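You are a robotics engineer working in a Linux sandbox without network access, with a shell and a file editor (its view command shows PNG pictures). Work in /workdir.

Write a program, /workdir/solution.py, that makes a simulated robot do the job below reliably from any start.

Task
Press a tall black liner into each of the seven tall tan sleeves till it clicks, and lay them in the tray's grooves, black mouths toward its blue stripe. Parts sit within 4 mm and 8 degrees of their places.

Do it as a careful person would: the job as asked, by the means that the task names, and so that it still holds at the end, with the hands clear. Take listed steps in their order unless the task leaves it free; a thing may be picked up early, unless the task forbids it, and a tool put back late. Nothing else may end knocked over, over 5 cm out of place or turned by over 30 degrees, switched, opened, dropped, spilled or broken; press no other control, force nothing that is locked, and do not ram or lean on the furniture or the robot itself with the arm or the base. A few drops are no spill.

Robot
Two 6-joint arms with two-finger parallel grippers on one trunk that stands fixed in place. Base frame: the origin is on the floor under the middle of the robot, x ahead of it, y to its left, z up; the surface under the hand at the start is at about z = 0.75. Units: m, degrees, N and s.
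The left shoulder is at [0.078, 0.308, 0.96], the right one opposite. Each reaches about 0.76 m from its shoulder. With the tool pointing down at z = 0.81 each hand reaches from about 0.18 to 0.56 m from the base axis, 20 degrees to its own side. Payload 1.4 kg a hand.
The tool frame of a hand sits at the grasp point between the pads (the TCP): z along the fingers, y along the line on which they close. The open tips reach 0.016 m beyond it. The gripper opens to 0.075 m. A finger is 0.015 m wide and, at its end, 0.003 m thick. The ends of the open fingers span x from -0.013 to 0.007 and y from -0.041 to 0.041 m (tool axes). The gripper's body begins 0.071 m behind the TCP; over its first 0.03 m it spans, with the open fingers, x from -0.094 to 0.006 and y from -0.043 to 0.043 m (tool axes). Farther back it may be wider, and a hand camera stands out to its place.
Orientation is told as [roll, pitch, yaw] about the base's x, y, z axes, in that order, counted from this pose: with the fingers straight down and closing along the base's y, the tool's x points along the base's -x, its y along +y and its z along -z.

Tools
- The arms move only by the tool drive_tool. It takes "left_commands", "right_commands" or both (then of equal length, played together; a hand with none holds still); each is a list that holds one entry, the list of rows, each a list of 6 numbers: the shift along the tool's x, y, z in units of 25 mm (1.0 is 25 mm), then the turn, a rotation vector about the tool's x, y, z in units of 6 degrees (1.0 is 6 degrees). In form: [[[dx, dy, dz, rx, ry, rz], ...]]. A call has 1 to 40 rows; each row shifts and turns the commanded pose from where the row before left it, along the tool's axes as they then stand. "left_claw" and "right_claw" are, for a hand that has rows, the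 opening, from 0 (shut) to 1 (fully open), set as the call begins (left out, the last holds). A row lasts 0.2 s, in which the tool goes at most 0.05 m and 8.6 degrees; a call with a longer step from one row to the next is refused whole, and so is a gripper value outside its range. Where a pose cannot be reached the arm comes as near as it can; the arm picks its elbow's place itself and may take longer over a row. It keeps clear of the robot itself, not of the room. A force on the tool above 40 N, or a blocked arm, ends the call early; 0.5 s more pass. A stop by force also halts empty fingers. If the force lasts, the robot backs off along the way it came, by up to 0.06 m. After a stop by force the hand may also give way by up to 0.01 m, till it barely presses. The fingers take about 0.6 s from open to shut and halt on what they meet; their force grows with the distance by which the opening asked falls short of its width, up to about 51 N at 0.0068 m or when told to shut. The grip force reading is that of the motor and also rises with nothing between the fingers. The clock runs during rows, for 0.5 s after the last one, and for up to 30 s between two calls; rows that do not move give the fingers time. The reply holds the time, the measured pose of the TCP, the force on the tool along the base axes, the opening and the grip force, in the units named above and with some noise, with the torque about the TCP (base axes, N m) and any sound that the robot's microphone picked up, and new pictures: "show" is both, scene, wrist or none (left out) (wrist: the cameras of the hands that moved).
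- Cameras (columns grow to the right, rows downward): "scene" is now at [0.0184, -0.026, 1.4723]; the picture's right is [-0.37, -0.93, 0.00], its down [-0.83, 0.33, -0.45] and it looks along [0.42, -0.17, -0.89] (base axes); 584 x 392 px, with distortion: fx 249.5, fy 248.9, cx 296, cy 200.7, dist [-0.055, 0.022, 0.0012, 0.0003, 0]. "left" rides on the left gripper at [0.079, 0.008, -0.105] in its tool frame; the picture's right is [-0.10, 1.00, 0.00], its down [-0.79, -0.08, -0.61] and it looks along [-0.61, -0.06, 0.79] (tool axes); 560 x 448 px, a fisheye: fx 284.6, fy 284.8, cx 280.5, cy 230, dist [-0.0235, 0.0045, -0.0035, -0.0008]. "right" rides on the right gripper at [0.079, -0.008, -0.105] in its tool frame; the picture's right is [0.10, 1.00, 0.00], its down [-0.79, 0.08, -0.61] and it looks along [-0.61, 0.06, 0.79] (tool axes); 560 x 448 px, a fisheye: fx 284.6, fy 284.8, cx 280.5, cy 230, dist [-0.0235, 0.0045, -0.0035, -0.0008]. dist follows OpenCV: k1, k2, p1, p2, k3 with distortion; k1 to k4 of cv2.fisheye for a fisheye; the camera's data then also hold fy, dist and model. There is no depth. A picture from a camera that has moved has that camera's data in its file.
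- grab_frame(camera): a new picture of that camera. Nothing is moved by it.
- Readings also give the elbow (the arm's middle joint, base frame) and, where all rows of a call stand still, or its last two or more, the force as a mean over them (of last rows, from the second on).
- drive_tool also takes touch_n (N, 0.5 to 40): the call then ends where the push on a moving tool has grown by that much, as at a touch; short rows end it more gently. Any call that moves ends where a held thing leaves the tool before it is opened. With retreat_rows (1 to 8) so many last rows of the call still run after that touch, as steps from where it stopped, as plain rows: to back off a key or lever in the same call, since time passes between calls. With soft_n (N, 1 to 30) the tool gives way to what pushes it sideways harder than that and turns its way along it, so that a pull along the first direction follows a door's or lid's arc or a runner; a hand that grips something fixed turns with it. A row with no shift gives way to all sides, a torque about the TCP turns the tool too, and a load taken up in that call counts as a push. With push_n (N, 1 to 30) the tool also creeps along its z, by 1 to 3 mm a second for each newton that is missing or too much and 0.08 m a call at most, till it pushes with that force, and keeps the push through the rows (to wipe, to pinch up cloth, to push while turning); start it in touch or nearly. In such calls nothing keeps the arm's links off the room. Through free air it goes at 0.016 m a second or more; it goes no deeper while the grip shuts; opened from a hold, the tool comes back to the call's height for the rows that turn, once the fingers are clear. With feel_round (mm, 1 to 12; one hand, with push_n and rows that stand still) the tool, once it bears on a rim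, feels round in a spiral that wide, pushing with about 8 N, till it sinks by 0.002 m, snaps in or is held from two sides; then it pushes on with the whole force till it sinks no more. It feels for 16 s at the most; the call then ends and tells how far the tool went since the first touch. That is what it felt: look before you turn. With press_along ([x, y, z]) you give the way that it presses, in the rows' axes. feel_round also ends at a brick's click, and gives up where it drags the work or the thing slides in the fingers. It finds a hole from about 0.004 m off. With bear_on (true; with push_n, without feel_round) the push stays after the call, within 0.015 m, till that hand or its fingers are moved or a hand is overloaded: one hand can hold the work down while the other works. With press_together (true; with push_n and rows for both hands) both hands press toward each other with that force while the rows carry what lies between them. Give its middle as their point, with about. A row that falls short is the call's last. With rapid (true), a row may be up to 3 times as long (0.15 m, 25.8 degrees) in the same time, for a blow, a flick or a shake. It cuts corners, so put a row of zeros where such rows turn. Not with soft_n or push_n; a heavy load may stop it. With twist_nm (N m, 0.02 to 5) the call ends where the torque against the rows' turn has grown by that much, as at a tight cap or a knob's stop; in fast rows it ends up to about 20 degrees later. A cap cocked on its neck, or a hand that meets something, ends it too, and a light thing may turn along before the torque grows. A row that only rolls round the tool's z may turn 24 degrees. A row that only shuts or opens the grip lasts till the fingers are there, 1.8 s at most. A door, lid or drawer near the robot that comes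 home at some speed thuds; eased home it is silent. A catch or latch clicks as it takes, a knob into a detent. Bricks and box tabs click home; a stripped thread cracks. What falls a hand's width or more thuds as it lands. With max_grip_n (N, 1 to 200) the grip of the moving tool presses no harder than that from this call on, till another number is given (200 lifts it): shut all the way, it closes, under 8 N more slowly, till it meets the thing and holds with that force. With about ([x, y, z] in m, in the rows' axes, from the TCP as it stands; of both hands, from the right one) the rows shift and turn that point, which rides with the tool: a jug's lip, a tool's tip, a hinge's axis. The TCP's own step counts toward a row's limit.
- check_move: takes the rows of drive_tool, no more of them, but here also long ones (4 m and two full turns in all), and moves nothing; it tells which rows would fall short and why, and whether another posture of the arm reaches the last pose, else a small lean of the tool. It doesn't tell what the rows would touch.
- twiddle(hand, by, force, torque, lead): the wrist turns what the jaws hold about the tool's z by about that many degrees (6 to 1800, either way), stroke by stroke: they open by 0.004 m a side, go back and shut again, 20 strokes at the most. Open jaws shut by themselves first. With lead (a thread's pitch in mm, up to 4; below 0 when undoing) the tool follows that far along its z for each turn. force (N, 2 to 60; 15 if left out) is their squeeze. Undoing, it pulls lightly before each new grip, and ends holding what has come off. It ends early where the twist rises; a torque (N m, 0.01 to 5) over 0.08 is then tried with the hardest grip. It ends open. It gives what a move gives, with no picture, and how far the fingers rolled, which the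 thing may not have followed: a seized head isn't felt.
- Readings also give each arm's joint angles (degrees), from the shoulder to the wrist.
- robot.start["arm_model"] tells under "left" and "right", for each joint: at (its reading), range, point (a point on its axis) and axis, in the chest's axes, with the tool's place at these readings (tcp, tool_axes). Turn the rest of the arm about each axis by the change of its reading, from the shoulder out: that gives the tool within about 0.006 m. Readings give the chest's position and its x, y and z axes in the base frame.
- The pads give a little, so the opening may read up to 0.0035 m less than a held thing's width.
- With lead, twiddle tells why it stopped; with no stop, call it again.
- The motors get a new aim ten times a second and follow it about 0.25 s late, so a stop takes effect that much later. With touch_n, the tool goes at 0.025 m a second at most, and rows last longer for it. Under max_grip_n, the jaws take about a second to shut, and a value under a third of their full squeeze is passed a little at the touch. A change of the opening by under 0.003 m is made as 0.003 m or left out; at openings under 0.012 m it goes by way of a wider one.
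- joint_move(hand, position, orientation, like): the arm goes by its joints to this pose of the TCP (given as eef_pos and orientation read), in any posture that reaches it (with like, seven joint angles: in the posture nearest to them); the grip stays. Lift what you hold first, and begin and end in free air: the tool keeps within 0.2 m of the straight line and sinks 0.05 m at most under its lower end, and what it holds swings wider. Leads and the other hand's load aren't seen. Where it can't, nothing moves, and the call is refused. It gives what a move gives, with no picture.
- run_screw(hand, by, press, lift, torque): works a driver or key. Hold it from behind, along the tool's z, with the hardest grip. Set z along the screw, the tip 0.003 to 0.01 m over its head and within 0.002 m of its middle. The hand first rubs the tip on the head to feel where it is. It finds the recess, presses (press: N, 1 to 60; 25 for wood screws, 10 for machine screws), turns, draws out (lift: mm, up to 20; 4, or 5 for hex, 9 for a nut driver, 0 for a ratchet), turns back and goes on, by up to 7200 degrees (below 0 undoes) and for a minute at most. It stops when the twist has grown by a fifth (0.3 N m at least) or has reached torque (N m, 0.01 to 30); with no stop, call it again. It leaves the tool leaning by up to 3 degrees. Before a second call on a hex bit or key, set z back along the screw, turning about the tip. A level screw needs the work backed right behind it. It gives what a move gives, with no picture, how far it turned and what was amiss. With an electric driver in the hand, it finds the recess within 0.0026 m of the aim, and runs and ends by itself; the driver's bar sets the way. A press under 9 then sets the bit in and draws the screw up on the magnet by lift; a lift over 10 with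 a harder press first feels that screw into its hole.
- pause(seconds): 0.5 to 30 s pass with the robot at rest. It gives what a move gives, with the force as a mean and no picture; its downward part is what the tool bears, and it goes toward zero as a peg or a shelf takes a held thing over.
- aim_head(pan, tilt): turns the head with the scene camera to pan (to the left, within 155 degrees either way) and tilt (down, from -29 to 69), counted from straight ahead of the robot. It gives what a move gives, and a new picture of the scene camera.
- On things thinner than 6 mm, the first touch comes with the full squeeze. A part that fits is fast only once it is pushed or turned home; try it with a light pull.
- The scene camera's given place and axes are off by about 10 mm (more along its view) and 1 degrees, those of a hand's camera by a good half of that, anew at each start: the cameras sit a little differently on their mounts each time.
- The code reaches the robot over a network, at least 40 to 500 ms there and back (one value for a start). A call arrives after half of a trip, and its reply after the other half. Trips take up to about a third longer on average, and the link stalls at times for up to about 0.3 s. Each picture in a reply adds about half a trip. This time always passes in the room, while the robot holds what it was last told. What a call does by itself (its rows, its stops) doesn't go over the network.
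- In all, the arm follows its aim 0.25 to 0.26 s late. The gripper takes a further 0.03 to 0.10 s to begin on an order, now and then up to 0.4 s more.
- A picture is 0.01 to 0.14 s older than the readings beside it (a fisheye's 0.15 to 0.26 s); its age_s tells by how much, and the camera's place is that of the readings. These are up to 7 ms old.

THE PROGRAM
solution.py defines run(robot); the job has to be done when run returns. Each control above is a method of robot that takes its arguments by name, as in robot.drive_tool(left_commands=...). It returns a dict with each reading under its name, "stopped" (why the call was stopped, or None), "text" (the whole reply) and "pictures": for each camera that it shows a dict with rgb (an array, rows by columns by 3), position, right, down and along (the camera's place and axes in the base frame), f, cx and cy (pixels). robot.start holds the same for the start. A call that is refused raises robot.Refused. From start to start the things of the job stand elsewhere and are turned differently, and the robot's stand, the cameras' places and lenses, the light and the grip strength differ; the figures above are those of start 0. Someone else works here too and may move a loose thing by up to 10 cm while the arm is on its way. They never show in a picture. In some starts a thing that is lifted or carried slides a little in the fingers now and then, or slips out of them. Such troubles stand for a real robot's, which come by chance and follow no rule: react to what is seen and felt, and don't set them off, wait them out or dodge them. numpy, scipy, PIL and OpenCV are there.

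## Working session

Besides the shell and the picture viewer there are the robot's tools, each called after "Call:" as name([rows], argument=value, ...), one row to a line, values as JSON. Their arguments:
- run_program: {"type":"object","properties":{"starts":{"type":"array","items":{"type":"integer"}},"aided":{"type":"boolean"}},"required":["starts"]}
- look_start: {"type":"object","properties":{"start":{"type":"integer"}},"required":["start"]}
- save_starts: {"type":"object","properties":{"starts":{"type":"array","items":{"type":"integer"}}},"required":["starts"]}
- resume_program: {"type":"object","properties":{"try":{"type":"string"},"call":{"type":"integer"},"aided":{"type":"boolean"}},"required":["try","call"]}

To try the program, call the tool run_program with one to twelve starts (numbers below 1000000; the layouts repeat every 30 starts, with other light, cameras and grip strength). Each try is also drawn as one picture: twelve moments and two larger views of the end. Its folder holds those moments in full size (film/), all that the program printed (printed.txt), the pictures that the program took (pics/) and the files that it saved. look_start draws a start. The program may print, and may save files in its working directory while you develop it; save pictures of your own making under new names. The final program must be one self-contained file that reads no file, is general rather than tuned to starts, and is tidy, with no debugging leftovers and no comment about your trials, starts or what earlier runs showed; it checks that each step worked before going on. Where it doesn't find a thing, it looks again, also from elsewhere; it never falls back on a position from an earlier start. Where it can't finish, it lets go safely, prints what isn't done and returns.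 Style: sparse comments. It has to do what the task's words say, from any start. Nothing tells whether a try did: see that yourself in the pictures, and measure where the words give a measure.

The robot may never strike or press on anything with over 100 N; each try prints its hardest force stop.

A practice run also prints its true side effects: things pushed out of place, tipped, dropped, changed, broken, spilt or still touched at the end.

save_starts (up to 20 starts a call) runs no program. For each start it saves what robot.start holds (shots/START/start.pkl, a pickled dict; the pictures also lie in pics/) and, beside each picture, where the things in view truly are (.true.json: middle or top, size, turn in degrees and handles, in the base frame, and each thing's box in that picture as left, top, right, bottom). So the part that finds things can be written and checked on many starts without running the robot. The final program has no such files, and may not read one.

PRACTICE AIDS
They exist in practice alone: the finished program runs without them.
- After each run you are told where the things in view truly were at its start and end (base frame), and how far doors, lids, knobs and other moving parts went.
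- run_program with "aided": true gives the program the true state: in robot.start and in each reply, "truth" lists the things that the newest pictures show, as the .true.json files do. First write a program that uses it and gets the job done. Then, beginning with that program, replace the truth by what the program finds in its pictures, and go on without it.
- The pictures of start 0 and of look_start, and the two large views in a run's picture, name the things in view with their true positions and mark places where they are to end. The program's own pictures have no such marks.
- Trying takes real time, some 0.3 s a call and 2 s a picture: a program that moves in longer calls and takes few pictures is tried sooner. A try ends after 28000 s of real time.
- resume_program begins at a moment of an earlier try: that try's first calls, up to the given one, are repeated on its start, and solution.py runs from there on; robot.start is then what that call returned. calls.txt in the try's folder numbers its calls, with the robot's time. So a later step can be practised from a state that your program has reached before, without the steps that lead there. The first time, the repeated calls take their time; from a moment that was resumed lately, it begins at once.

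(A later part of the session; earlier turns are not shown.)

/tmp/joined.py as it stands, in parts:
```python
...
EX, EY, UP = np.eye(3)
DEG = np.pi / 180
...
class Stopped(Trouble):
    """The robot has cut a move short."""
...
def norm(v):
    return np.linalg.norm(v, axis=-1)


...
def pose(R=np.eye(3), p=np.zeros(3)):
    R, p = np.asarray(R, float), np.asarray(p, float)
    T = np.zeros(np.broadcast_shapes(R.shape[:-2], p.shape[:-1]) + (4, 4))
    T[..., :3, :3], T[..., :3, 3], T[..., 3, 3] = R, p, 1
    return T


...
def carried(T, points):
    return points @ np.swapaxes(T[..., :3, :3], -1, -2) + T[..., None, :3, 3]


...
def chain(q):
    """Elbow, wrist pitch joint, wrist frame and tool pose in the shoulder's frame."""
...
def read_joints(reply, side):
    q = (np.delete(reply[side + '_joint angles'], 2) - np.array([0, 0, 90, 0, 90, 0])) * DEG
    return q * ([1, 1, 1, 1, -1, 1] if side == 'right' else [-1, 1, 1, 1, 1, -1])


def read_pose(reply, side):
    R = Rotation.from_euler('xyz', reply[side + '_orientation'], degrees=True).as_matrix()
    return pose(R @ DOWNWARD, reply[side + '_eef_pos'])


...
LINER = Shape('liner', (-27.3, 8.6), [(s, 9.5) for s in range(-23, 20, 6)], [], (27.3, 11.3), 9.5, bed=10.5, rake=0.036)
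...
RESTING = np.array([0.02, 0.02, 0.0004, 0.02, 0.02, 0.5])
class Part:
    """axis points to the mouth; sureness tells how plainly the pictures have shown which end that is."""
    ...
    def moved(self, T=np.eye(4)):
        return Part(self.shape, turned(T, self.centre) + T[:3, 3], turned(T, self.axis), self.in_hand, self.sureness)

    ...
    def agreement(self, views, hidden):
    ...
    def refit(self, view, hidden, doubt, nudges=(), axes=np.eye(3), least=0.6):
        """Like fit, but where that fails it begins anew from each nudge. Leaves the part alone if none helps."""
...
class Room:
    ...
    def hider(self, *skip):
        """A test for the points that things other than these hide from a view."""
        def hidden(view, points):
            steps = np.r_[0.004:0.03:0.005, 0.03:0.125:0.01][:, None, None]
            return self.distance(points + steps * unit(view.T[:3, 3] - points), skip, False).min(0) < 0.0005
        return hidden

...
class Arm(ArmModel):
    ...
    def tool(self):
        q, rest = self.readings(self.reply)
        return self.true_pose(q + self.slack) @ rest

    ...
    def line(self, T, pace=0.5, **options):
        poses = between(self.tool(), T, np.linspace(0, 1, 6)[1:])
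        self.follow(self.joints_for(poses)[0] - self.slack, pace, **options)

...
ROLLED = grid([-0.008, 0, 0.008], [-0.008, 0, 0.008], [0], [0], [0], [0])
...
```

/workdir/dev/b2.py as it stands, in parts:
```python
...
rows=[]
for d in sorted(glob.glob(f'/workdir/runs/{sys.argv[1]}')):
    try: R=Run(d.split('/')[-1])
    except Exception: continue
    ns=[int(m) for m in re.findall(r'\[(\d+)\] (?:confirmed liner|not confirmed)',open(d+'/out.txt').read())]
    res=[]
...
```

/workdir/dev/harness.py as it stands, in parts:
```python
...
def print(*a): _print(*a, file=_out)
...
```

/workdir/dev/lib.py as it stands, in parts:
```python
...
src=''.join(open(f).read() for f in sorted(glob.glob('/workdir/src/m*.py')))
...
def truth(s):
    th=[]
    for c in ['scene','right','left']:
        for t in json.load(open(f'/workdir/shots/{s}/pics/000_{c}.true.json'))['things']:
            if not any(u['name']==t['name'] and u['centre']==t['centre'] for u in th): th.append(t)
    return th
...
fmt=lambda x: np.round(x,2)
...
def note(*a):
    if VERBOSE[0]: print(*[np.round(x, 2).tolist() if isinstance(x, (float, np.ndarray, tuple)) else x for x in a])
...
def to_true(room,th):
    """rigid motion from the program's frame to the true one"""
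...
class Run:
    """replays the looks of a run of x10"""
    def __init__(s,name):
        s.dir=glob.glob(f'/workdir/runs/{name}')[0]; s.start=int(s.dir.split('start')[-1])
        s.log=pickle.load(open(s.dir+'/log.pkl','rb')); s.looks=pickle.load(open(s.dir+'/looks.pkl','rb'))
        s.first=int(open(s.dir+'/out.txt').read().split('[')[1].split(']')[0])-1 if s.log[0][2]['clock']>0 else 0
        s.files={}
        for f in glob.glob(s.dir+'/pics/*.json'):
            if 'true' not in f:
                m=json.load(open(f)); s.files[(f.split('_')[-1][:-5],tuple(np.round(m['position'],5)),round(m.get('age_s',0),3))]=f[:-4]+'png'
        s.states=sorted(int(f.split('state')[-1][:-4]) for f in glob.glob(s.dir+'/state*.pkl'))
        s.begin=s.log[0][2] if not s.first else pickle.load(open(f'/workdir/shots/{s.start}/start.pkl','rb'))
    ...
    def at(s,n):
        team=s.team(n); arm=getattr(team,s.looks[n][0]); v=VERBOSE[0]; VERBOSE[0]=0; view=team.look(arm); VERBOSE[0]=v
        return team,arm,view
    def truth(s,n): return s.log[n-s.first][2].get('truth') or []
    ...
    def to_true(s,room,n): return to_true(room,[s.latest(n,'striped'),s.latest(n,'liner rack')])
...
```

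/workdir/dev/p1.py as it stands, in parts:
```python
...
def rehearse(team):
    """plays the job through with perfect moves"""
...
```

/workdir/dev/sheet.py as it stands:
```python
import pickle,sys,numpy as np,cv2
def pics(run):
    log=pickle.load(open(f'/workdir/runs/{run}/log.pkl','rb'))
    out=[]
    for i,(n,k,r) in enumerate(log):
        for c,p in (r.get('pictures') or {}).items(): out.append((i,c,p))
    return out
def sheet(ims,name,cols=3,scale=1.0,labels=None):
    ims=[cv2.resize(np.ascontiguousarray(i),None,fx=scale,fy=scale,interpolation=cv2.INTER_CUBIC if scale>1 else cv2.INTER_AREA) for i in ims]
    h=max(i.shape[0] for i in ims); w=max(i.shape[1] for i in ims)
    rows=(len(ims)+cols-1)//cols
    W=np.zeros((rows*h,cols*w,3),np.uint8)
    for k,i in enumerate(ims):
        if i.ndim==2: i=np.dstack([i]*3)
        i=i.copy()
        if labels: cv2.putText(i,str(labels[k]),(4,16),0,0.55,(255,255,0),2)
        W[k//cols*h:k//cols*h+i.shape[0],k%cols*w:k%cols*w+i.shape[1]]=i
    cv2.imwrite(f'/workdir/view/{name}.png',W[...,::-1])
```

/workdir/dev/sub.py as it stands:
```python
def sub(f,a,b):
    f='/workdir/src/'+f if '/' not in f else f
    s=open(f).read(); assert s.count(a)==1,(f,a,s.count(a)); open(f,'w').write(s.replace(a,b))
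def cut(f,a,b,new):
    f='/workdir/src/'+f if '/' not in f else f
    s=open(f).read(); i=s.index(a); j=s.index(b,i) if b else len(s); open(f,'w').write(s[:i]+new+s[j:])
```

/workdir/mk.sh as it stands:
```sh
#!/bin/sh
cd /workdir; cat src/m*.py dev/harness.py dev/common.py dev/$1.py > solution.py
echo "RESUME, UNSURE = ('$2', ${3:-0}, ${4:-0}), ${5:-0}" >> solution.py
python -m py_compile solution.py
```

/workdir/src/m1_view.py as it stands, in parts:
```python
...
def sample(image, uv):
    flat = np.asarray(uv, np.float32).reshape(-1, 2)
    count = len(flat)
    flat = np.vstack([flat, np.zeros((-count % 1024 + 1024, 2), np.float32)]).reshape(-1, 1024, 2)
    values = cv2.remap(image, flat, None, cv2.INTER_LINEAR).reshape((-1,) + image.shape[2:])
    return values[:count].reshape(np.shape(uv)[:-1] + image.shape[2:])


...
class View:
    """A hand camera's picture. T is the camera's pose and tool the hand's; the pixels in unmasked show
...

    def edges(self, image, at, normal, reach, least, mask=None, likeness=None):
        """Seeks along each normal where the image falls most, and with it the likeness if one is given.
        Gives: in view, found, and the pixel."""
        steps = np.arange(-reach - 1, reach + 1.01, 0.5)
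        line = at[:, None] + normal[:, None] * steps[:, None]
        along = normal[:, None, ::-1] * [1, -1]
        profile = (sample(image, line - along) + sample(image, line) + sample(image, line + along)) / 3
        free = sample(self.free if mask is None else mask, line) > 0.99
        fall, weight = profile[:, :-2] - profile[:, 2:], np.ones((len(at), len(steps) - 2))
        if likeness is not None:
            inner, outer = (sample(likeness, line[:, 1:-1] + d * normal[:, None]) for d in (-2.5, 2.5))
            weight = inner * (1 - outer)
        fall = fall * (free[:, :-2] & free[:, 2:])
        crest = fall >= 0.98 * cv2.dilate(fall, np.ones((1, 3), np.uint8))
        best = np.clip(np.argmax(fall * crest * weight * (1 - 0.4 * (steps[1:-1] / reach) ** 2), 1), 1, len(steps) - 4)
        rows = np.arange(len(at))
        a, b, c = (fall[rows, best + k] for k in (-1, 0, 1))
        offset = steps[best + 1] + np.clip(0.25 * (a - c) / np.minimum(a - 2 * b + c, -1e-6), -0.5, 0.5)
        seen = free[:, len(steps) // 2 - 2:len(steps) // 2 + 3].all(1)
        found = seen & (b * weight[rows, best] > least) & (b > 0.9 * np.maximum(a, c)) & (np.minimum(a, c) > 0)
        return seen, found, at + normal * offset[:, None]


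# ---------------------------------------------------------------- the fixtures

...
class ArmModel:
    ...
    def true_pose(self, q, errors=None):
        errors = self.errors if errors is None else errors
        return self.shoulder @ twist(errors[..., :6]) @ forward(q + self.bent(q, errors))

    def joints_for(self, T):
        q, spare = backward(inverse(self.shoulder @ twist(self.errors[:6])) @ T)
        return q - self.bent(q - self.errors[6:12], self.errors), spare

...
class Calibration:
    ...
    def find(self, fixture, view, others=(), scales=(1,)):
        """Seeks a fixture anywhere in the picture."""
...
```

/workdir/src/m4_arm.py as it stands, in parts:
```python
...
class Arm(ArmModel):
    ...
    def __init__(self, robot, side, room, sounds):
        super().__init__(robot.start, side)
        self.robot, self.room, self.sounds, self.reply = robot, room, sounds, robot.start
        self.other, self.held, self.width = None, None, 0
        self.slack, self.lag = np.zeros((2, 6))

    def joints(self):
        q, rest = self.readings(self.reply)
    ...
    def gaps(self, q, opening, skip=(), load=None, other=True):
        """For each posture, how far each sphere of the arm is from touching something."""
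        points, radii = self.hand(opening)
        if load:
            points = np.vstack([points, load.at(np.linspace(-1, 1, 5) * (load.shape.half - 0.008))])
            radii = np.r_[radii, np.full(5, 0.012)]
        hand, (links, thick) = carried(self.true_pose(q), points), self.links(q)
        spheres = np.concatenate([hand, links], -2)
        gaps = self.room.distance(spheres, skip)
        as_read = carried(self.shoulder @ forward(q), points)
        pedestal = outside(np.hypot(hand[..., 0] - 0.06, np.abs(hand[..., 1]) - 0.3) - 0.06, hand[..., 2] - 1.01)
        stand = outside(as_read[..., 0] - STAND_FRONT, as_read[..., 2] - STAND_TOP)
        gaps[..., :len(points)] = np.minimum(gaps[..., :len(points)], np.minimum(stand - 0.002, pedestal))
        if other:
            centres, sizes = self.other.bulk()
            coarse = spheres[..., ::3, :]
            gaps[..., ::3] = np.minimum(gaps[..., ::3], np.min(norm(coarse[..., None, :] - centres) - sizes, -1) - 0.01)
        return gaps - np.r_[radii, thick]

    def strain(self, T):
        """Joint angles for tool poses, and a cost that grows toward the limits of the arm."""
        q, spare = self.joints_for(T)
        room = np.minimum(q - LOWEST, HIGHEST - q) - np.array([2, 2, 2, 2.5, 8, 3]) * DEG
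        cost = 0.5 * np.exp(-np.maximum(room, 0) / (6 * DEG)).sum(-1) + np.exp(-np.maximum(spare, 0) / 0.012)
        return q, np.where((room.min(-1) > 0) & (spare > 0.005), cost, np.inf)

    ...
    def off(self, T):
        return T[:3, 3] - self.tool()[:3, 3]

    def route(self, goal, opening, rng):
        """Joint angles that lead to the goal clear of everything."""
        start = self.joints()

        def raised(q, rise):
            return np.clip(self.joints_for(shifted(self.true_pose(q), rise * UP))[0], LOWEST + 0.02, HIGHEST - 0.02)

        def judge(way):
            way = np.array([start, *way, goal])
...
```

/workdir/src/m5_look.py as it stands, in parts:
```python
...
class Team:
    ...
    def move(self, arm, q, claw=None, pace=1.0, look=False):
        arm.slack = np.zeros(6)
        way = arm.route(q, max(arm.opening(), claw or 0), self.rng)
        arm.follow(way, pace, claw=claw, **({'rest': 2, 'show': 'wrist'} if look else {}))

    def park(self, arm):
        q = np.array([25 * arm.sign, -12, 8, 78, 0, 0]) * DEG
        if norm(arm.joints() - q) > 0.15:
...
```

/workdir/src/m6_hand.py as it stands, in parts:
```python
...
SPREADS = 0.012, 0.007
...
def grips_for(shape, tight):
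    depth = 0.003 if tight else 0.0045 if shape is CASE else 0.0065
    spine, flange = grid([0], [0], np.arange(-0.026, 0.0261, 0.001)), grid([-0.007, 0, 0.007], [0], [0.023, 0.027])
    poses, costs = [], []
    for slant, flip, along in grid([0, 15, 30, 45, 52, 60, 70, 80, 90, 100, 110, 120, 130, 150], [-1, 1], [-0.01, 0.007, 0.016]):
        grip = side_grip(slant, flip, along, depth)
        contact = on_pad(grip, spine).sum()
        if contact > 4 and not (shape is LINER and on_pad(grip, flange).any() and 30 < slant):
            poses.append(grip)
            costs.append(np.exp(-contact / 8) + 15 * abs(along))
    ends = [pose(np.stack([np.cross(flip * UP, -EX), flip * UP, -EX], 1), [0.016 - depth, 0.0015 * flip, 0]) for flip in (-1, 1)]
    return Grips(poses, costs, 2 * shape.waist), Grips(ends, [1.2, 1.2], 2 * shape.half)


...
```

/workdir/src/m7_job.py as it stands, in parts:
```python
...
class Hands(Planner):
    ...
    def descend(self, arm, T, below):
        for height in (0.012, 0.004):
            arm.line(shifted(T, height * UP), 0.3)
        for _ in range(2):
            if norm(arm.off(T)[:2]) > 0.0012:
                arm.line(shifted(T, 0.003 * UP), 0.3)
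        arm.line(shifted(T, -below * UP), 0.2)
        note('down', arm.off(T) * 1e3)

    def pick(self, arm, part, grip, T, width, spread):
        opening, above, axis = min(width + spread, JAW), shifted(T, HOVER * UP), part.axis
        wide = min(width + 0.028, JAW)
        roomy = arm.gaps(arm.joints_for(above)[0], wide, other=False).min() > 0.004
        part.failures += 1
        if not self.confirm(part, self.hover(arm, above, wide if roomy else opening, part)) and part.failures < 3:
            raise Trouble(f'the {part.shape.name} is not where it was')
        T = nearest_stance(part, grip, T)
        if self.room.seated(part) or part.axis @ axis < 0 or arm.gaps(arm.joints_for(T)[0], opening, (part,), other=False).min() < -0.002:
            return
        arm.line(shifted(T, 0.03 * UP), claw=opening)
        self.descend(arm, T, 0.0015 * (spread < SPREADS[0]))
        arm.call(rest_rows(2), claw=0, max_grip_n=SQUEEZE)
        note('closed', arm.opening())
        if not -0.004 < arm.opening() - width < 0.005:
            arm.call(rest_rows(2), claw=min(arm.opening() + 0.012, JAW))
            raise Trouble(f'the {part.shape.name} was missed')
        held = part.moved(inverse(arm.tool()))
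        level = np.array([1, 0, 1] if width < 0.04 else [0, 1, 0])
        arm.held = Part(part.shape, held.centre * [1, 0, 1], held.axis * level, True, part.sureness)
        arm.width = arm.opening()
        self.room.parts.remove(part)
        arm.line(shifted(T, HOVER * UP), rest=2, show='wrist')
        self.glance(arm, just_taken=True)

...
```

```bash
cd /workdir/dev; cat > b3.py <<'EOF'
# variants of the liner's edge weights
from lib import *
import re,inspect
esrc=src[src.index('    def edges(self, image'):src.index('# ---------------------------------------------------------------- the fixtures')]
import textwrap
def variant(expr):
    g=dict(globals()); exec(textwrap.dedent(esrc.replace('weight = inner * (1 - outer)','weight = '+expr)),g); return g['edges']
strict="sample(self.strict, line[:, 1:-1] + 2.5 * normal[:, None])"
V={'base':(variant('inner*(1-outer)'),0),'floor':(variant('inner*(1-.75*outer)'),0),'strict':(variant(f'inner*(1-outer*{strict})'),0),
   'strict+blue':(variant(f'inner*(1-outer*{strict})'),1),'floor+blue':(variant('inner*(1-.75*outer)'),1)}
res={k:[] for k in V}
for d in sorted(glob.glob(f'/workdir/runs/{sys.argv[1]}')):
    try: R=Run(d.split('/')[-1])
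    except Exception: continue
    ns=[int(m) for m in re.findall(r'\[(\d+)\] (?:confirmed liner|not confirmed)',open(d+'/out.txt').read())]
    for n in ns:
        View.edges=V['base'][0]
        team,arm,v=R.at(n); room=team.room; p0=min(room.parts,key=lambda p:norm(p.centre[:2]-v.tool[:2,3]))
        if p0.shape is not LINER: continue
        hid=room.hider(p0); T=R.to_true(room,n)
        t=min([t for t in R.truth(n) if 'tall' in t['name']],key=lambda t:norm(p0.moved(T).centre-t['centre']))
        if norm(p0.moved(T).centre-t['centre'])>.012: continue
        r,g,b=cv2.split(v.rgb); chill=(np.maximum(g,b)-r)/(v.rgb.max(2)+4); mc=np.median(np.append(chill[(v.free>0)&(chill>.22)],.38))
        v.strict=np.clip((mc-.06-chill)/.14,0,1).astype(np.float32); dark=v.dark
        for k,(f,blue) in V.items():
            View.edges=f; v.dark=-(b+.3*(b-r)) if blue else dark; p=p0.moved()
            ok=p.refit(v,hid,RESTING,ROLLED); q=p.moved(T)
            wrong=max(Part(LINER,p.centre+dd,p.axis).agreement([v],hid)[1] for dd in [.004*np.cross(UP,p.axis),-.004*np.cross(UP,p.axis)])
            res[k].append([ok,p.agreement([v],hid)[1],norm((q.centre-t['centre'])[:2])*1e3,wrong])
for k,x in res.items():
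    x=np.array(x,float); print(k,len(x),'fail',int(len(x)-x[:,0].sum()),'share',fmt(np.percentile(x[:,1],[0,5,25,50])),'err',fmt(np.percentile(x[:,2],[50,90,100])),'wrong',fmt(np.percentile(x[:,3],[50,95,100])))
EOF
(OMP_NUM_THREADS=1 python b3.py '026_*' > /tmp/b3_26.txt 2>&1 &) ; OMP_NUM_THREADS=1 timeout 560 python b3.py '027_*' ; cat /tmp/b3_26.txt
```

```text
base 187 fail 4 share [0.39 0.68 0.83 0.93] err [0.86 1.81 8.28] wrong [0.13 0.3  1.  ]
floor 187 fail 0 share [0.61 0.74 0.9  0.93] err [0.89 1.81 8.28] wrong [0.13 0.3  1.  ]
strict 187 fail 0 share [0.63 0.77 0.9  0.97] err [0.87 1.82 9.01] wrong [0.13 0.32 1.  ]
strict+blue 187 fail 0 share [0.64 0.77 0.9  0.97] err [0.87 1.8  9.06] wrong [0.13 0.33 1.  ]
floor+blue 187 fail 0 share [0.64 0.77 0.93 0.97] err [0.88 1.79 9.06] wrong [0.13 0.3  1.  ]
base 85 fail 2 share [0.53 0.7  0.79 0.9 ] err [1.02 2.35 3.21] wrong [0.1  0.3  0.38]
floor 85 fail 0 share [0.7  0.75 0.87 0.93] err [1.12 2.35 3.21] wrong [0.1  0.27 0.39]
strict 85 fail 0 share [0.63 0.79 0.87 0.93] err [1.07 2.33 3.21] wrong [0.11 0.33 0.5 ]
strict+blue 85 fail 1 share [0.53 0.77 0.9  0.93] err [1.06 2.32 3.23] wrong [0.13 0.33 0.46]
floor+blue 85 fail 0 share [0.7  0.79 0.87 0.93] err [1.08 2.37 3.18] wrong [0.11 0.3  0.39]
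```

```bash
cd /workdir/dev; cat > _e.py <<'EOF'
from sub import *
sub('m1_view.py',"weight = inner * (1 - outer)","weight = inner * (1 - 0.75 * outer)")
EOF
python _e.py; awk '/^\[(10[3-9]|11[0-9]|12[0-9])\]/{p=1} /^\[13[0-9]\]/{p=0} p' ../runs/027_start16/out.txt | cut -c1-190 | head -40; cat g1.py; python g1.py 027 | cut -c1-170
```

```text
[104] down [-0.06, -0.41, -1.34]
[105] closed 0.02
[106] look right {0: 102, 1: 142, 2: 14} [0.03, 0.07, 0.01, -0.15, -0.0, 0.14] 
[106] held 0.61 [0.64, 0.61] [-2.77, -0.1, 20.49] [0.72, 0.0, -0.69]
      truth sleeve [0.48, -0.14, 0.83] tilt 1 yaw -98.0
      truth  liner [0.48, -0.14, 0.835] tilt 1 yaw -83.0
--- step at call 106 clock 364.9 cpu 24
[106] deliver 1.32 [330.61, -100.54, 769.5] [-1.0, 0.01, 0.0] [50.52, 17.83, 55.11, -15.9, -32.15, 42.04]
[108] look right {0: 178, 1: 24} [-0.12, 0.06, -0.07, -0.06, -0.08, -0.2] 
[108] held 0.44 [0.64, 1.0] [-4.78, 0.28, 22.19] [0.73, -0.01, -0.69]
[109] look right {0: 178, 1: 24} [-0.06, 0.01, -0.05, 0.01, -0.11, -0.15] 
[109] held 1.0 [0.64, 1.0] [-4.78, 0.28, 22.19] [0.73, -0.01, -0.69]
[114] down [-9.35, 1.33, -35.57]
[117] look right {0: 121, 1: 142, 2: 31} [-0.05, -0.01, -0.04, -0.0, -0.03, -0.09] 
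[117] confirmed case [0.86, 0.68] [3.82, 1.1, 0.13] 0.0
      truth sleeve [0.342, -0.095, 0.77] tilt 99 yaw 0.0
      truth  liner [0.337, -0.095, 0.769] tilt 99 yaw -60.0
--- step at call 117 clock 389.8 cpu 24
[117] fetch 0.61 right sleeve [545.97, -38.59, 783.23] [0.0, -0.01, 1.0] grip [-0.5, -0.0, -0.87] [7.56, 0.0, 20.11] 0.02 [15.91, 63.19, -30.62, 47.25, 29.62, 108.48]
[118] look right {0: 172} [0.1, 0.02, 0.06, 0.09, 0.03, -0.18] 
[118] confirmed sleeve [1.0, 1.0] [-0.69, 1.9, 0.03] 0.6666667
[124] down [-0.41, -1.54, -2.52]
[125] closed 0.02
[126] look right {0: 170} [0.01, 0.02, 0.03, 0.03, -0.04, -0.12] 
[126] held 1.0 [0.5, 1.0] [-2.06, -0.06, 21.66] [0.5, -0.01, -0.86]
      truth sleeve [0.549, -0.032, 0.829] tilt 1 yaw -86.0
--- step at call 126 clock 410.7 cpu 27
[126] deliver 0.13 [475.1, -145.94, 787.0] [0.0, 0.0, 1.0] [38.31, 45.84, 2.1, 39.25, -29.98, -91.78]
[128] look right {0: 110, 1: 77, 2: 21} [0.1, -0.07, 0.02, 0.17, -0.0, 0.16] 
[128] held 1.0 [0.5, 1.0] [-2.06, -0.06, 21.66] [0.5, -0.01, -0.86]
[129] look right {0: 105, 1: 66, 2: 24} [0.23, -0.07, 0.01, 0.14, 0.02, 0.12] 
[129] held 1.0 [0.5, 1.0] [-2.06, -0.06, 21.66] [0.5, -0.01, -0.86]
# the cases in the tray's frame at the end, from the truth
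from lib import *
for d in sorted(glob.glob(f'/workdir/runs/{sys.argv[1]}*')):
    log=pickle.load(open(d+'/log.pkl','rb')); rows={}; trays=[]
    for n,k,r in log:
        th=r.get('truth') or []; tray=[t for t in th if t['name'].startswith('striped')]
        for t in tray[:1]:
            trays.append([*t['centre'][:2],t['yaw']]); T=inverse(pose(about(UP,t['yaw']*DEG),t['centre']))
            for s in th:
                p=carried(T,np.array([s['centre']]))[0]*1e3
                if 'sleeve' in s['name'] and 'tall' in s['name'] and abs(p[0])<165 and abs(p[1])<30 and p[2]<16: rows[round(p[0]/44)]=f'{p[0]-44*round(p[0]/44):.0f}/{p[1]:.1f}'+(f'/t{s["tilt"]}' if s['tilt']!=90 else '')
    print(d[-10:],fmt((np.array(trays[-1])-trays[0])*[1e3,1e3,1]),[rows[k] for k in sorted(rows)])
27_start10 [ 3. -1.  0.] ['-0/1.5', '-0/0.7', '1/-0.2', '0/1.0', '0/0.1', '0/-0.7', '-1/-1.5']
27_start11 [-1.  5.  0.] ['1/-0.1', '0/0.3', '-1/0.4', '1/1.2', '1/0.5', '-0/-0.3', '-1/1.1']
27_start12 [ 1. -2.  0.] ['-0/0.4', '-0/-0.1', '-0/2.5', '0/0.0', '-1/-0.5', '0/1.1', '-1/-0.4']
27_start13 [ 0. -1.  0.] ['0/3.6', '0/3.1', '-0/0.5', '0/1.0', '0/1.5', '-1/1.0', '0/0.4']
27_start14 [-2.  1.  0.] ['1/-0.8', '1/0.1', '1/1.0', '1/1.9', '0/1.9', '0/-0.4', '0/0.6']
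27_start15 [-3. -6.  0.] ['1/-1.1', '1/-0.7', '1/0.8', '-0/1.0', '1/1.5', '0/1.9', '1/1.4']
27_start16 [ 0. -2.  0.] ['-1/1.0', '0/0.0', '0/-1.0', '0/-1.0', '-1/-1.0', '-1/0.0', '0/0.0']
27_start17 [-1. -4.  0.] ['-0/0.4', '1/-0.0', '-1/1.4', '-0/1.0', '0/0.5', '0/0.1', '0/-0.4']
27_start18 [-1.  0.  0.] ['-0/0.4', '-0/-0.1', '-0/0.5', '0/0.0', '-1/0.5', '-1/1.0', '0/0.6']
027_start6 [ 0. -6.  0.] ['-0/1.2', '-0/2.1', '-0/0.1', '-1/2.1', '-1/1.0', '0/-0.2', '-1/0.8']
027_start7 [-1.  2.  0.] ['-1/1.2', '0/-0.3', '-0/0.4', '0/2.0', '1/1.6', '1/2.2', '0/0.9']
027_start9 [-1.  1.  0.] ['-1/0.0', '-0/0.0', '-1/-1.0', '-1/1.0', '-0/0.0', '-1/1.0', '-1/2.0']
```

```bash
cd /workdir/dev; grep -H '] down' ../runs/02[67]_*/out.txt | awk -F'[][,]' '{ if ($4^2+$5^2>9 || $6^2>36) print }' | cut -c9-90; cat > _t.py <<'EOF'
from lib import *
R=Run('027_start16')
for n in range(108,118):
    name,k,r=R.log[n]
    print(n,len(k.get('right_commands',[[]])[0]),r['right_eef_pos'],r['right_orientation'],r['right_joint angles'],r['right_ft_force'],r['stopped'])
print(R.log[112][2]['text'][:900])
EOF
python _t.py
```

```text
026_start3/out.txt:[86] down [-4.92, 0.86, -27.9]
026_start3/out.txt:[292] down [-0.55, -0.9, -36.38]
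026_start3/out.txt:[386] down [-3.06, -1.63, -37.15]
026_start3/out.txt:[500] down [-3.17, -0.38, -1.25]
027_start10/out.txt:[213] down [-3.12, -0.88, -2.0]
027_start10/out.txt:[488] down [-3.7, -0.7, -2.89]
027_start10/out.txt:[519] down [-3.4, -1.15, -5.99]
027_start10/out.txt:[574] down [-2.35, -2.41, -1.93]
027_start12/out.txt:[692] down [-0.24, 13.54, -49.93]
027_start13/out.txt:[63] down [-3.39, -0.62, -3.37]
027_start13/out.txt:[147] down [-4.0, -1.72, -3.04]
027_start13/out.txt:[377] down [-3.22, -3.06, -2.08]
027_start13/out.txt:[580] down [-3.68, -2.45, -3.49]
027_start13/out.txt:[695] down [-3.26, -2.22, -2.51]
027_start15/out.txt:[653] down [-3.27, -1.57, -5.29]
027_start16/out.txt:[114] down [-9.35, 1.33, -35.57]
027_start16/out.txt:[261] down [-7.14, 7.46, -34.11]
027_start16/out.txt:[504] down [-8.05, 6.45, -34.29]
027_start16/out.txt:[627] down [-7.51, 6.04, -34.31]
027_start16/out.txt:[783] down [-6.8, 8.73, -32.58]
027_start6/out.txt:[221] down [-2.42, 2.32, -3.25]
027_start6/out.txt:[483] down [-3.5, 0.99, -1.68]
027_start6/out.txt:[563] down [-1.73, -0.1, -18.65]
108 6 [0.3229, -0.0894, 0.8199] [-3.8, -43.8, 5.1] [50.1, 11.0, 0.0, 140.4, -2.9, 122.4, 37.1] [1.1, 1.4, -1.0] None
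109 6 [0.3229, -0.0894, 0.8196] [-3.8, -43.8, 5.1] [50.1, 11.0, 0.0, 140.4, -2.9, 122.3, 37.1] [0.2, 0.5, -0.3] None
110 5 [0.3228, -0.0894, 0.8196] [-3.8, -43.8, 5.1] [50.1, 11.0, 0.0, 140.4, -2.9, 122.3, 37.1] [1.4, 1.4, -0.8] None
111 5 [0.3228, -0.0894, 0.8196] [-3.8, -43.8, 5.1] [50.1, 11.0, 0.0, 140.4, -2.9, 122.3, 37.1] [1.2, 0.6, -0.6] None
112 5 [0.3228, -0.0894, 0.8196] [-3.8, -43.8, 5.2] [50.1, 11.0, 0.0, 140.4, -2.9, 122.3, 37.1] [1.2, 0.7, -0.2] None
113 5 [0.3228, -0.0894, 0.8196] [-3.8, -43.8, 5.2] [50.1, 11.0, 0.0, 140.4, -2.9, 122.3, 37.1] [1.4, 1.7, -0.2] None
114 8 [0.3227, -0.0894, 0.8196] [-3.8, -43.8, 5.2] [50.1, 10.9, 0.0, 140.4, -2.9, 122.3, 37.1] [1.3, 1.0, -0.4] None
115 2 [0.3229, -0.0892, 0.8206] [-3.4, -44.0, 4.8] [50.1, 10.7, 0.0, 140.6, -3.1, 122.3, 37.2] [-0.2, 1.4, 0.2] None
116 3 [0.323, -0.0886, 0.8485] [-2.7, -44.3, 4.2] [50.1, 5.4, 0.0, 138.4, 3.9, 122.2, 37.4] [1.3, 0.0, -1.6] None
117 4 [0.3235, -0.0887, 0.8662] [-3.1, -44.1, 4.5] [50.0, 2.9, 0.0, 135.9, 9.2, 122.2, 37.3] [0.1, -0.2, -1.3] None
clock: 382.4
left_eef_pos: [0.2677, 0.3977, 1.0519]
left_orientation: [0.1, -16.0, 25.2]
left_ft_force: [-0.2, 0.6, 0.1]
left_moment: [0.0, 0.0, -0.02]
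left_opening: 0.0749
left_gripper_force: 0.0
left_joint angles: [-25.1, -12.0, 0.0, 98.0, 78.0, 90.1, 0.1]
left_elbow: [0.029, 0.2849, 1.218]
right_eef_pos: [0.3228, -0.0894, 0.8196]
right_orientation: [-3.8, -43.8, 5.2]
right_ft_force: [1.2, 0.7, -0.2]
right_moment: [-0.06, -0.01, 0.0]
right_opening: 0.0226
right_gripper_force: 24.8
right_joint angles: [50.1, 11.0, 0.0, 140.4, -2.9, 122.3, 37.1]
right_elbow: [0.1051, -0.2461, 1.2191]
right hand out of reach, approached as far as the arm can: row 1 (row 1: the arm would meet the robot's body; short by 0.004 m and 1.0 degrees)
right joints allow a turn about the tool's z of: [80.0, -160.0]
chest position: [-0.0001, 0.0, 0.9602]
chest axes: [[1.0, 0.0, 0.0], [0.0, 1.0, 0.0], [0.0, 0.0, 1.0]
```

```bash
cd /workdir/dev; cat > b4.py <<'EOF'
# rows that fell short
from lib import *
import re
for d in sorted(glob.glob(f'/workdir/runs/{sys.argv[1]}')):
    try: log=pickle.load(open(d+'/log.pkl','rb'))
    except Exception: continue
    last=-9
    for n,(name,k,r) in enumerate(log):
        for line in r['text'].split('\n'):
            if 'out of reach' in line or 'short' in line:
                side=line.split()[0]
                if n-last>1:
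                    q=read_joints(r,side); sh=pose(p=[.06,.3*(1 if side=='left' else -1),.96]); e,p,w,T=chain(q); T=sh@T
                    low=carried(T,np.array([[-.096,0,-.05],[-.044,0,-.166]]))
                    print(d[-11:],n,side,fmt(q/DEG).round(),'tcp',(T[:3,3]*1e3).round(),'pitch',((p+sh[:3,3])*1e3).round(),'wrist',(low[1]*1e3).round(),'hous',(low[0]*1e3).round(),re.sub(r'row \d+: ','',line[line.find('(')+1:])[:70])
                last=n
EOF
python b4.py '02[67]_*'; python - <<'EOF'
import pickle
r=pickle.load(open('/workdir/runs/027_start16/log.pkl','rb'))[112][2]; print([k for k in r]); 
EOF
```

```text
/026_start3 81 right [ 54.  16.  42.   3. -34.  41.] tcp [322. -53. 819.] pitch [ 220.  -78. 1036.] wrist [241. -49. 971.] hous [358. -45. 921.] the arm would meet the robot's body; short by 0.01 m and 1.0 degrees)
/026_start3 289 right [ 56.  23.  28.  15. -28.  47.] tcp [319.  -5. 819.] pitch [ 242.  -33. 1048.] wrist [258.  -8. 980.] hous [368.  -3. 915.] the arm would meet the robot's body; short by 0.004 m and 0.0 degrees)
/026_start3 381 right [ 42.   4.  59.  -9. -27.  29.] tcp [ 322. -137.  818.] pitch [ 209. -163. 1030.] wrist [ 241. -135.  969.] hous [ 358. -130.  920.] the arm would meet the robot's body; short by 0.01 m and 1.0 degrees)
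027_start12 383 left [-65.  41.   8.  18.  37. -54.] tcp [323. -89. 793.] pitch [ 230.  -60. 1013.] wrist [243. -86. 945.] hous [359. -92. 895.] the arm would meet the robot's body; short by 0.005 m and 0.0 degrees)
027_start12 685 left [-70.  72. -62.  58.  34. -63.] tcp [ 321. -232.  832.] pitch [ 240. -191. 1057.] wrist [ 249. -217.  988.] hous [ 363. -226.  931.] the arm would meet the robot's body; short by 0.006 m and 2.0 degrees)
027_start16 109 right [ 50.  11.  50.  -3. -32.  37.] tcp [323. -89. 819.] pitch [ 214. -116. 1033.] wrist [239. -86. 969.] hous [357. -83. 922.] the arm would meet the robot's body; short by 0.006 m and 1.0 degrees)
027_start16 256 right [ 59.  24.  31.  10. -37.  46.] tcp [322.  -7. 818.] pitch [ 223.  -27. 1036.] wrist [240.  -0. 969.] hous [357.   2. 920.] the arm would meet the robot's body; short by 0.005 m and 1.0 degrees)
027_start16 499 right [ 55.  18.  40.   5. -36.  41.] tcp [322. -50. 819.] pitch [ 220.  -69. 1035.] wrist [240. -41. 969.] hous [357. -39. 921.] the arm would meet the robot's body; short by 0.008 m and 2.0 degrees)
027_start16 622 right [ 59.  24.  32.   9. -37.  45.] tcp [323.  -7. 819.] pitch [ 222.  -30. 1035.] wrist [239.  -2. 968.] hous [357.   2. 921.] the arm would meet the robot's body; short by 0.005 m and 1.0 degrees)
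027_start16 776 right [ 59.  24.  32.   9. -37.  45.] tcp [323.  -9. 818.] pitch [ 222.  -31. 1034.] wrist [239.  -3. 968.] hous [357.   1. 920.] the arm would meet the robot's body; short by 0.003 m and 2.0 degrees)
027_start16 778 right [ 59.  24.  32.   9. -37.  45.] tcp [323.  -9. 818.] pitch [ 222.  -31. 1034.] wrist [239.  -3. 968.] hous [357.   1. 920.] the arm would meet the robot's body; short by 0.008 m and 2.0 degrees)
/027_start6 558 left [-56.  20.  42.   0.  36. -50.] tcp [323.  40. 808.] pitch [ 218.   69. 1023.] wrist [238.  40. 957.] hous [356.  45. 911.] the arm would meet the robot's body; short by 0.004 m and 0.0 degrees)
['stopped', 'text', 'clock', 'left_eef_pos', 'left_orientation', 'left_ft_force', 'left_moment', 'left_opening', 'left_gripper_force', 'left_joint angles', 'left_elbow', 'right_eef_pos', 'right_orientation', 'right_ft_force', 'right_moment', 'right_opening', 'right_gripper_force', 'right_joint angles', 'right_elbow', 'right hand out of reach, approached as far as the arm can', "right joints allow a turn about the tool's z of", 'chest position', 'chest axes', 'truth', 'pictures']
```

```bash
cd /workdir/dev; cat > b5.py <<'EOF'
from lib import *
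rows=[]
for d in sorted(glob.glob(f'/workdir/runs/02[67]_*')):
    try: log=pickle.load(open(d+'/log.pkl','rb'))
    except Exception: continue
    for n,(name,k,r) in enumerate(log):
        for side in('left','right'):
            if side+'_commands' in k:
                T=read_pose(r,side); c=carried(T,np.array([[.079,.008 if side=='left' else -.008,-.105]]))[0]
                short=any(x.startswith(side+' hand out') for x in r)
                if c[0]<.2 and c[2]<.9: rows.append((c[0]*1e3,c[1]*1e3,c[2]*1e3,short,*T[:3,0],d[-7:],n))
last=None
for x in sorted(rows,key=lambda x:(x[3],x[0])):
    key=(round(x[0]),round(x[2]/3),x[3])
    if key!=last and (x[3] or x[0]<194): print(fmt(np.array(x[:7],float)),x[7:])
    last=key
EOF
python b5.py | head -70
```

```text
[140.14 -64.51 893.63   0.    -0.97   0.03   0.24] ('start17', 332)
[141.24 -64.04 898.15   0.    -0.97   0.04   0.24] ('start17', 331)
[158.63 -51.39 897.08   0.    -0.98   0.02   0.17] ('_start0', 718)
[ 161.91 -239.6   886.23    0.     -0.68    0.73    0.13] ('_start2', 571)
[ 162.39 -240.12  882.16    0.     -0.68    0.72    0.14] ('_start2', 572)
[ 163.03 -240.59  892.65    0.     -0.68    0.72    0.13] ('_start2', 570)
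[ 177.5  -299.5   883.66    0.     -0.81   -0.57    0.11] ('start11', 212)
[ 178.4  -299.7   892.56    0.     -0.81   -0.57    0.11] ('start11', 210)
[ 178.63 -302.53  884.33    0.     -0.81   -0.58    0.1 ] ('start11', 211)
[ 179.14 -300.64  880.85    0.     -0.81   -0.58    0.11] ('start11', 214)
[ 179.69 -300.81  881.65    0.     -0.81   -0.58    0.1 ] ('start11', 213)
[ 184.89 -133.46  874.96    0.     -0.87    0.49   -0.04] ('start16', 569)
[ 185.76 -307.03  882.33    0.     -0.99   -0.12    0.07] ('_start4', 519)
[ 185.85 -133.21  883.91    0.     -0.87    0.49   -0.05] ('start16', 568)
[ 186.06 -133.04  869.16    0.     -0.87    0.49   -0.04] ('start16', 570)
[ 186.62 -132.45  899.35    0.     -0.86    0.5    -0.04] ('start16', 567)
[ 186.76 -306.91  882.09    0.     -0.99   -0.12    0.07] ('_start4', 520)
[ 187.33 -306.38  891.23    0.     -0.99   -0.12    0.06] ('_start4', 517)
[ 187.36 -306.58  893.38    0.     -0.99   -0.12    0.07] ('_start4', 516)
[ 188.19 -305.8   877.45    0.     -0.99   -0.12    0.06] ('_start4', 522)
[ 188.45 -307.72  883.98    0.     -0.99   -0.12    0.06] ('_start4', 518)
[ 188.52 -306.67  878.38    0.     -0.99   -0.12    0.06] ('_start4', 521)
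[ 192.03 -213.25  883.27    0.     -0.77   -0.02   -0.63] ('start12', 694)
[ 192.26 -240.26  841.83    0.     -0.74   -0.05   -0.67] ('_start3', 466)
[ 192.69 -216.97  861.65    0.     -0.77   -0.02   -0.63] ('start12', 693)
[192.9   41.05 822.08   0.    -0.71  -0.06  -0.7 ] ('_start6', 564)
[193.09 -64.07 833.33   0.    -0.73  -0.06  -0.68] ('_start3', 87)
[193.1  -63.56 877.03   0.    -0.73  -0.06  -0.68] ('_start3', 89)
[193.11 -18.94 840.55   0.    -0.72  -0.08  -0.69] ('start16', 254)
[193.11 -19.54 885.65   0.    -0.72  -0.08  -0.69] ('start16', 264)
[193.18 -20.72 868.74   0.    -0.71  -0.08  -0.7 ] ('start16', 629)
[ 193.28 -108.14  824.55    0.     -0.81   -0.04   -0.59] ('_start3', 224)
[193.33 -63.62 840.96   0.    -0.72  -0.1   -0.69] ('start16', 505)
[193.39 -66.7  842.99   0.    -0.73  -0.08  -0.68] ('_start3', 80)
[193.41 -21.88 839.88   0.    -0.71  -0.09  -0.69] ('start16', 621)
[ 193.52 -101.16  868.66    0.     -0.71   -0.05   -0.7 ] ('start16', 116)
[ 193.52 -152.56  841.24    0.     -0.73   -0.08   -0.68] ('_start3', 380)
[193.64  41.83 869.12   0.    -0.71  -0.06  -0.7 ] ('_start6', 566)
[ 193.72 -152.91  841.34    0.     -0.73   -0.09   -0.68] ('_start3', 379)
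[193.81 -23.92 884.38   0.    -0.71  -0.09  -0.69] ('start16', 786)
[193.83 -24.22 839.15   0.    -0.71  -0.09  -0.69] ('start16', 784)
[193.85 -75.62 801.52   0.    -0.73   0.04  -0.68] ('start12', 384)
[193.89 -73.98 817.21   0.    -0.73   0.05  -0.68] ('start12', 382)
[193.94 -19.54 860.58   0.    -0.81  -0.04  -0.58] ('_start3', 288)
[193.94 -19.24 858.58   0.    -0.81  -0.04  -0.58] ('_start3', 293)
[ 193.95 -102.19  841.95    0.     -0.72   -0.07   -0.69] ('start16', 107)
[193.96 -63.63 885.95   0.    -0.72  -0.09  -0.69] ('start16', 507)
[194.   -74.81 817.85   0.    -0.73   0.05  -0.68] ('start12', 381)
[ 192.58 -216.71  861.12    1.     -0.77   -0.02   -0.63] ('start12', 691)
[192.7   41.7  827.69   1.    -0.71  -0.06  -0.7 ] ('_start6', 558)
[192.8   40.85 822.08   1.    -0.71  -0.06  -0.7 ] ('_start6', 561)
[ 192.87 -216.86  861.5     1.     -0.77   -0.02   -0.63] ('start12', 686)
[192.91 -19.04 840.55   1.    -0.72  -0.08  -0.69] ('start16', 259)
[ 192.98 -216.77  861.87    1.     -0.77   -0.02   -0.63] ('start12', 685)
[193.    41.65 826.98   1.    -0.71  -0.06  -0.7 ] ('_start6', 560)
[193.01 -19.04 840.55   1.    -0.72  -0.08  -0.69] ('start16', 256)
[193.29 -66.7  842.99   1.    -0.73  -0.08  -0.68] ('_start3', 83)
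[193.31 -21.78 839.88   1.    -0.71  -0.09  -0.69] ('start16', 625)
[193.39 -66.7  842.99   1.    -0.73  -0.08  -0.68] ('_start3', 81)
[193.4   41.95 826.98   1.    -0.71  -0.06  -0.7 ] ('_start6', 559)
[193.41 -21.88 839.88   1.    -0.71  -0.09  -0.69] ('start16', 622)
[ 193.5  -101.97  840.92    1.     -0.72   -0.06   -0.69] ('start16', 110)
[193.56 -64.58 836.86   1.    -0.73  -0.06  -0.68] ('_start3', 85)
[ 193.6  -101.97  840.92    1.     -0.72   -0.06   -0.69] ('start16', 109)
[193.64 -19.34 858.48   1.    -0.81  -0.04  -0.58] ('_start3', 289)
[193.88 -64.1  833.59   1.    -0.73  -0.06  -0.68] ('_start3', 86)
[193.89 -73.98 817.11   1.    -0.73   0.05  -0.68] ('start12', 383)
[194.03 -24.25 839.32   1.    -0.72  -0.1   -0.69] ('start16', 781)
[194.04 -66.33 841.58   1.    -0.73  -0.07  -0.68] ('_start3', 84)
[194.13 -24.25 839.32   1.    -0.72  -0.1   -0.69] ('start16', 779)
```

```bash
cd /workdir/dev; cat > _e.py <<'EOF'
from sub import *
sub('m4_arm.py',"np.minimum(stand - 0.002, pedestal))","np.minimum(stand - 0.002 - 0.35 * radii, pedestal))")
sub('m4_arm.py',"""        self.slack, self.lag = np.zeros((2, 6))
""","""        self.slack, self.lag = np.zeros((2, 6))
        self.shunned = []
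""")
sub('m4_arm.py',"""        return q, np.where((room.min(-1) > 0)""","""        cost += sum(5 * np.exp(-(norm(q - bad) / 0.25) ** 2) for bad in self.shunned)
        return q, np.where((room.min(-1) > 0)""")
sub('m4_arm.py',"""    def route(self, goal""","""    def expect(self, T, tolerance):
        \"\"\"Objects if the tool hasn't got to this pose, and shuns the posture from then on.\"\"\"
        if norm(self.off(T)) > tolerance:
            self.shunned.append(self.joints_for(T)[0])
            raise Stopped(f'the {self.side} hand did not get where it was sent')

    def route(self, goal""")
sub('m5_look.py',"""if look else {}))
""","""if look else {}))
        if norm(arm.off(arm.true_pose(q))) > 0.01: note('arrived', arm.off(arm.true_pose(q)) * 1e3)
        arm.expect(arm.true_pose(q), 0.03)
""")
sub('m7_job.py',"""        note('down', arm.off(T) * 1e3)
""","""        note('down', arm.off(T) * 1e3)
        arm.expect(T, 0.009)
""")
sub('m7_job.py',"self.descend(arm, T, 0.0015 * (spread < SPREADS[0]))","self.descend(arm, T, 0.0035 * (spread < SPREADS[0]))")
sub('m6_hand.py',"depth = 0.003 if tight","depth = 0.001 if tight")
EOF
python _e.py; cat p1.py; cat > _t.py <<'EOF'
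from lib import *
# arrival errors of the past
for d in sorted(glob.glob(f'/workdir/runs/027_*')):
    import re
    x=np.array([eval(m) for m in re.findall(r'\] down (\[.*\])',open(d+'/out.txt').read())]); n=norm(x); print(d[-7:],fmt(np.sort(n)[-6:]))
EOF
python _t.py
```

```text
from lib import *
def gname(g):
    if abs(g[2,1])>.7: return 'end'
    return f'{np.degrees(np.arctan2(-g[0,2],-g[2,2])):.0f}{"+" if g[1,1]>0 else "-"}{(g[:3,3]+g[:3,:3]@[.0015,0,.016])[2]*1e3:.0f}'
def rehearse(team):
    """plays the job through with perfect moves"""
    room=team.room; out=[]
    def pick(arm,part,grip,T,width,spread):
        arm.held=part.moved(inverse(T)); arm.width=width; room.parts.remove(part); out.append(f'{part.shape.name[0].upper()}{arm.side[0]}{gname(grip)}{"T" if spread<.01 else ""}')
    def lay(arm,place,T):
        g=place.part(); room.parts.append(g.shape.resting(g.centre,g.axis,room.floor(g.centre))); arm.held=None; out.append('>G |' if place.fixture else '>s' if g.stands() else '>m')
    def release(arm,part): room.parts.append(part); arm.held=None; out.append('>N')
    team.pick,team.lay,team.release=pick,lay,release
    team.enter=lambda *a:True; team.confirm=lambda *a:True; team.press=lambda c:team.sounds.add('snap')
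    try:
        for _ in range(110):
            if not team.step(): break
    except Trouble as t: out.append(f'!! {t} '+str([(fmt(p.centre[:2]),fmt(p.axis)) for p in room.parts if p.shape is not CASE][:8]))
    return ' '.join(out).replace(' >','>')
if __name__=='__main__':
  for s in sys.argv[1:]:
    team,views,th=survey_of(f'023_start{s}')
    room=team.room; room.parts=[]; room.take_stock(views,None); t0=time.time()
    print(s,rehearse(team),round(time.time()-t0),flush=True)
start10 [3.3  3.81 3.81 3.88 4.75 6.98]
start11 [2.58 2.6  2.62 3.07 3.13 3.31]
start12 [ 3.01  3.03  3.41  4.01  4.08 51.73]
start13 [4.45 4.68 4.82 4.9  5.31 5.63]
start14 [2.51 2.58 2.94 3.2  3.33 3.86]
start15 [3.15 3.2  3.36 3.37 3.61 6.41]
start16 [ 3.55 34.41 35.64 35.64 35.81 36.8 ]
start17 [2.46 2.47 2.59 2.73 2.93 3.23]
start18 [2.59 2.68 2.75 2.99 3.19 3.24]
_start6 [ 2.97  3.26  3.94  4.01  4.67 18.73]
_start7 [2.55 3.02 3.2  3.23 4.05 6.  ]
_start9 [2.47 2.56 2.58 2.77 3.78 5.35]
```

```bash
cd /workdir/dev; sed -i 's/arm.expect(T, 0.009)/arm.expect(T, 0.011)/' ../src/m7_job.py; ls -d ../runs/023_* | wc -l; (OMP_NUM_THREADS=1 python p1.py 7 27 > /tmp/p1a.txt 2>&1 &); OMP_NUM_THREADS=1 timeout 500 python p1.py 0 16 2>&1 | tail -5; sleep 20; cat /tmp/p1a.txt | tail -5
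```

```text
10
                  ~~~~~~~~~^^^^^^^^^^^^^^^^^
  File "/workdir/dev/lib.py", line 49, in survey_of
    d=glob.glob(f'/workdir/runs/{run}')[0]; s=int(d.split('start')[-1])
      ~~~~~~~~~~~~~~~~~~~~~~~~~~~~~~~~~^^^
IndexError: list index out of range
                  ~~~~~~~~~^^^^^^^^^^^^^^^^^
  File "/workdir/dev/lib.py", line 50, in survey_of
    log=full_log(run); st=sorted(glob.glob(d+'/state*.pkl'),key=lambda f:int(f.split('state')[-1][:-4]))[0]
                          ~~~~~~~~~~~~~~~~~~~~~~~~~~~~~~~~~~~~~~~~~~~~~~~~~~~~~~~~~~~~~~~~~~~~~~~~~~~~~~^^^
IndexError: list index out of range
```

```bash
cd /workdir/dev; cut -c1-5 /dev/null; python - <<'EOF'
s=open('p1.py').read()
s=s[:s.index("if __name__")]+'''if __name__=='__main__':
  for s in sys.argv[1:]:
    R=Run(s); team=R.team(R.states[0]); t0=time.time()
    print(s,rehearse(team),round(time.time()-t0),flush=True)
'''
open('p1.py','w').write(s)
EOF
(OMP_NUM_THREADS=1 python p1.py 027_start7 026_start3 > /tmp/p1a.txt 2>&1 &); OMP_NUM_THREADS=1 timeout 500 python p1.py 026_start0 027_start16 2>&1 | tail -5; sleep 30; cat /tmp/p1a.txt | tail -5
```

```text
026_start0 Sr30+7>N Lr52+7>N Cr60-7>m Cr110+7>G | Sr30+7>N Ll52+7>N Cr60-7>m Cr110+7>G | Sr30+7>N Ll60+7>N Cr60-7>m Cr110+7>G | Sl45+16>N Lr100-7>m Lr52+7>N Cr60-7>m Cr110+7>G | Sl45+16>N Lr100-7>m Lr52+7>N Cr60-7>m Cr110+7>G | Sr45+7>N Lr100-7>m Lr52+7>N Cr60-7>m Cr110+7>G | Sr45+7>N Lr110+7>m Lr52+7>N Cr60-7>m Cr110+7>G | 44
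027_start16 Sr30+7>N Lr52+7>N Cr52+7>G | Sr30+7>N Lr52+7>N Cl70-16>G | Sr45+16>N Lr52+7>N Cr52+7>G | Sr45+16>N Lr110+7>m Lr52+7>N Cr52+7>G | Sr45+16>N Lrend>m Lr52+7>N Cr60-7>m Cr110+7>G | Sr45+16>N Lr70--10T>N Cr60-7>m Cr110+7>G | Sr45-7>N 29
027_start7 Sl30+7>N Ll52+7>N Cr60-7>m Cr110+7>G | Sl30+7>N Lr52+7>N Cr45+7>m Cr110+7>G | Sl30+7>N Ll52+7>N Cr60-7>m Cr110+7>G | Sl30+7>N Ll100+7>m Ll52+7>N Cr60-7>m Cr110+7>G | Sl30+7>N Lr120-7>m Ll52+7>N Cr60-7>m Cr110+7>G | Sl45+7>N Lr130--10>m Ll52+7>N Cr60-7>m Cr110+-10>G | Sl45+7>N Lrend>m Lr52+7>N Cl45+7>m Cr110+-10>G | 47
026_start3 Sr30+7>N Lr52+7>N Cr60-7>m Cr110+7>G | Sr30+7>N Lr52+7>N Cr60-7>m Cr110+7>G | Sr30+7>N Lr52+7>N Cr60-7>m Cr110+7>G | Sr45+16>N Lr52+7>N Cr60-7>m Cr110+7>G | Sr45+16>N Lr110+7>m Lr52+7>N Cr60-7>m Cr110+7>G | Sr45-7>N Ll60+7>m Lr52+7>N Cr60-7>m Cr110+7>G | Sr45-7>N Lr110+7>m Lr52+7>N Cr60-7>m Cr100+7>G | 37
```

```bash
cd /workdir; ./mk.sh x10 none 0 0 0
```

```text
(no output)
```

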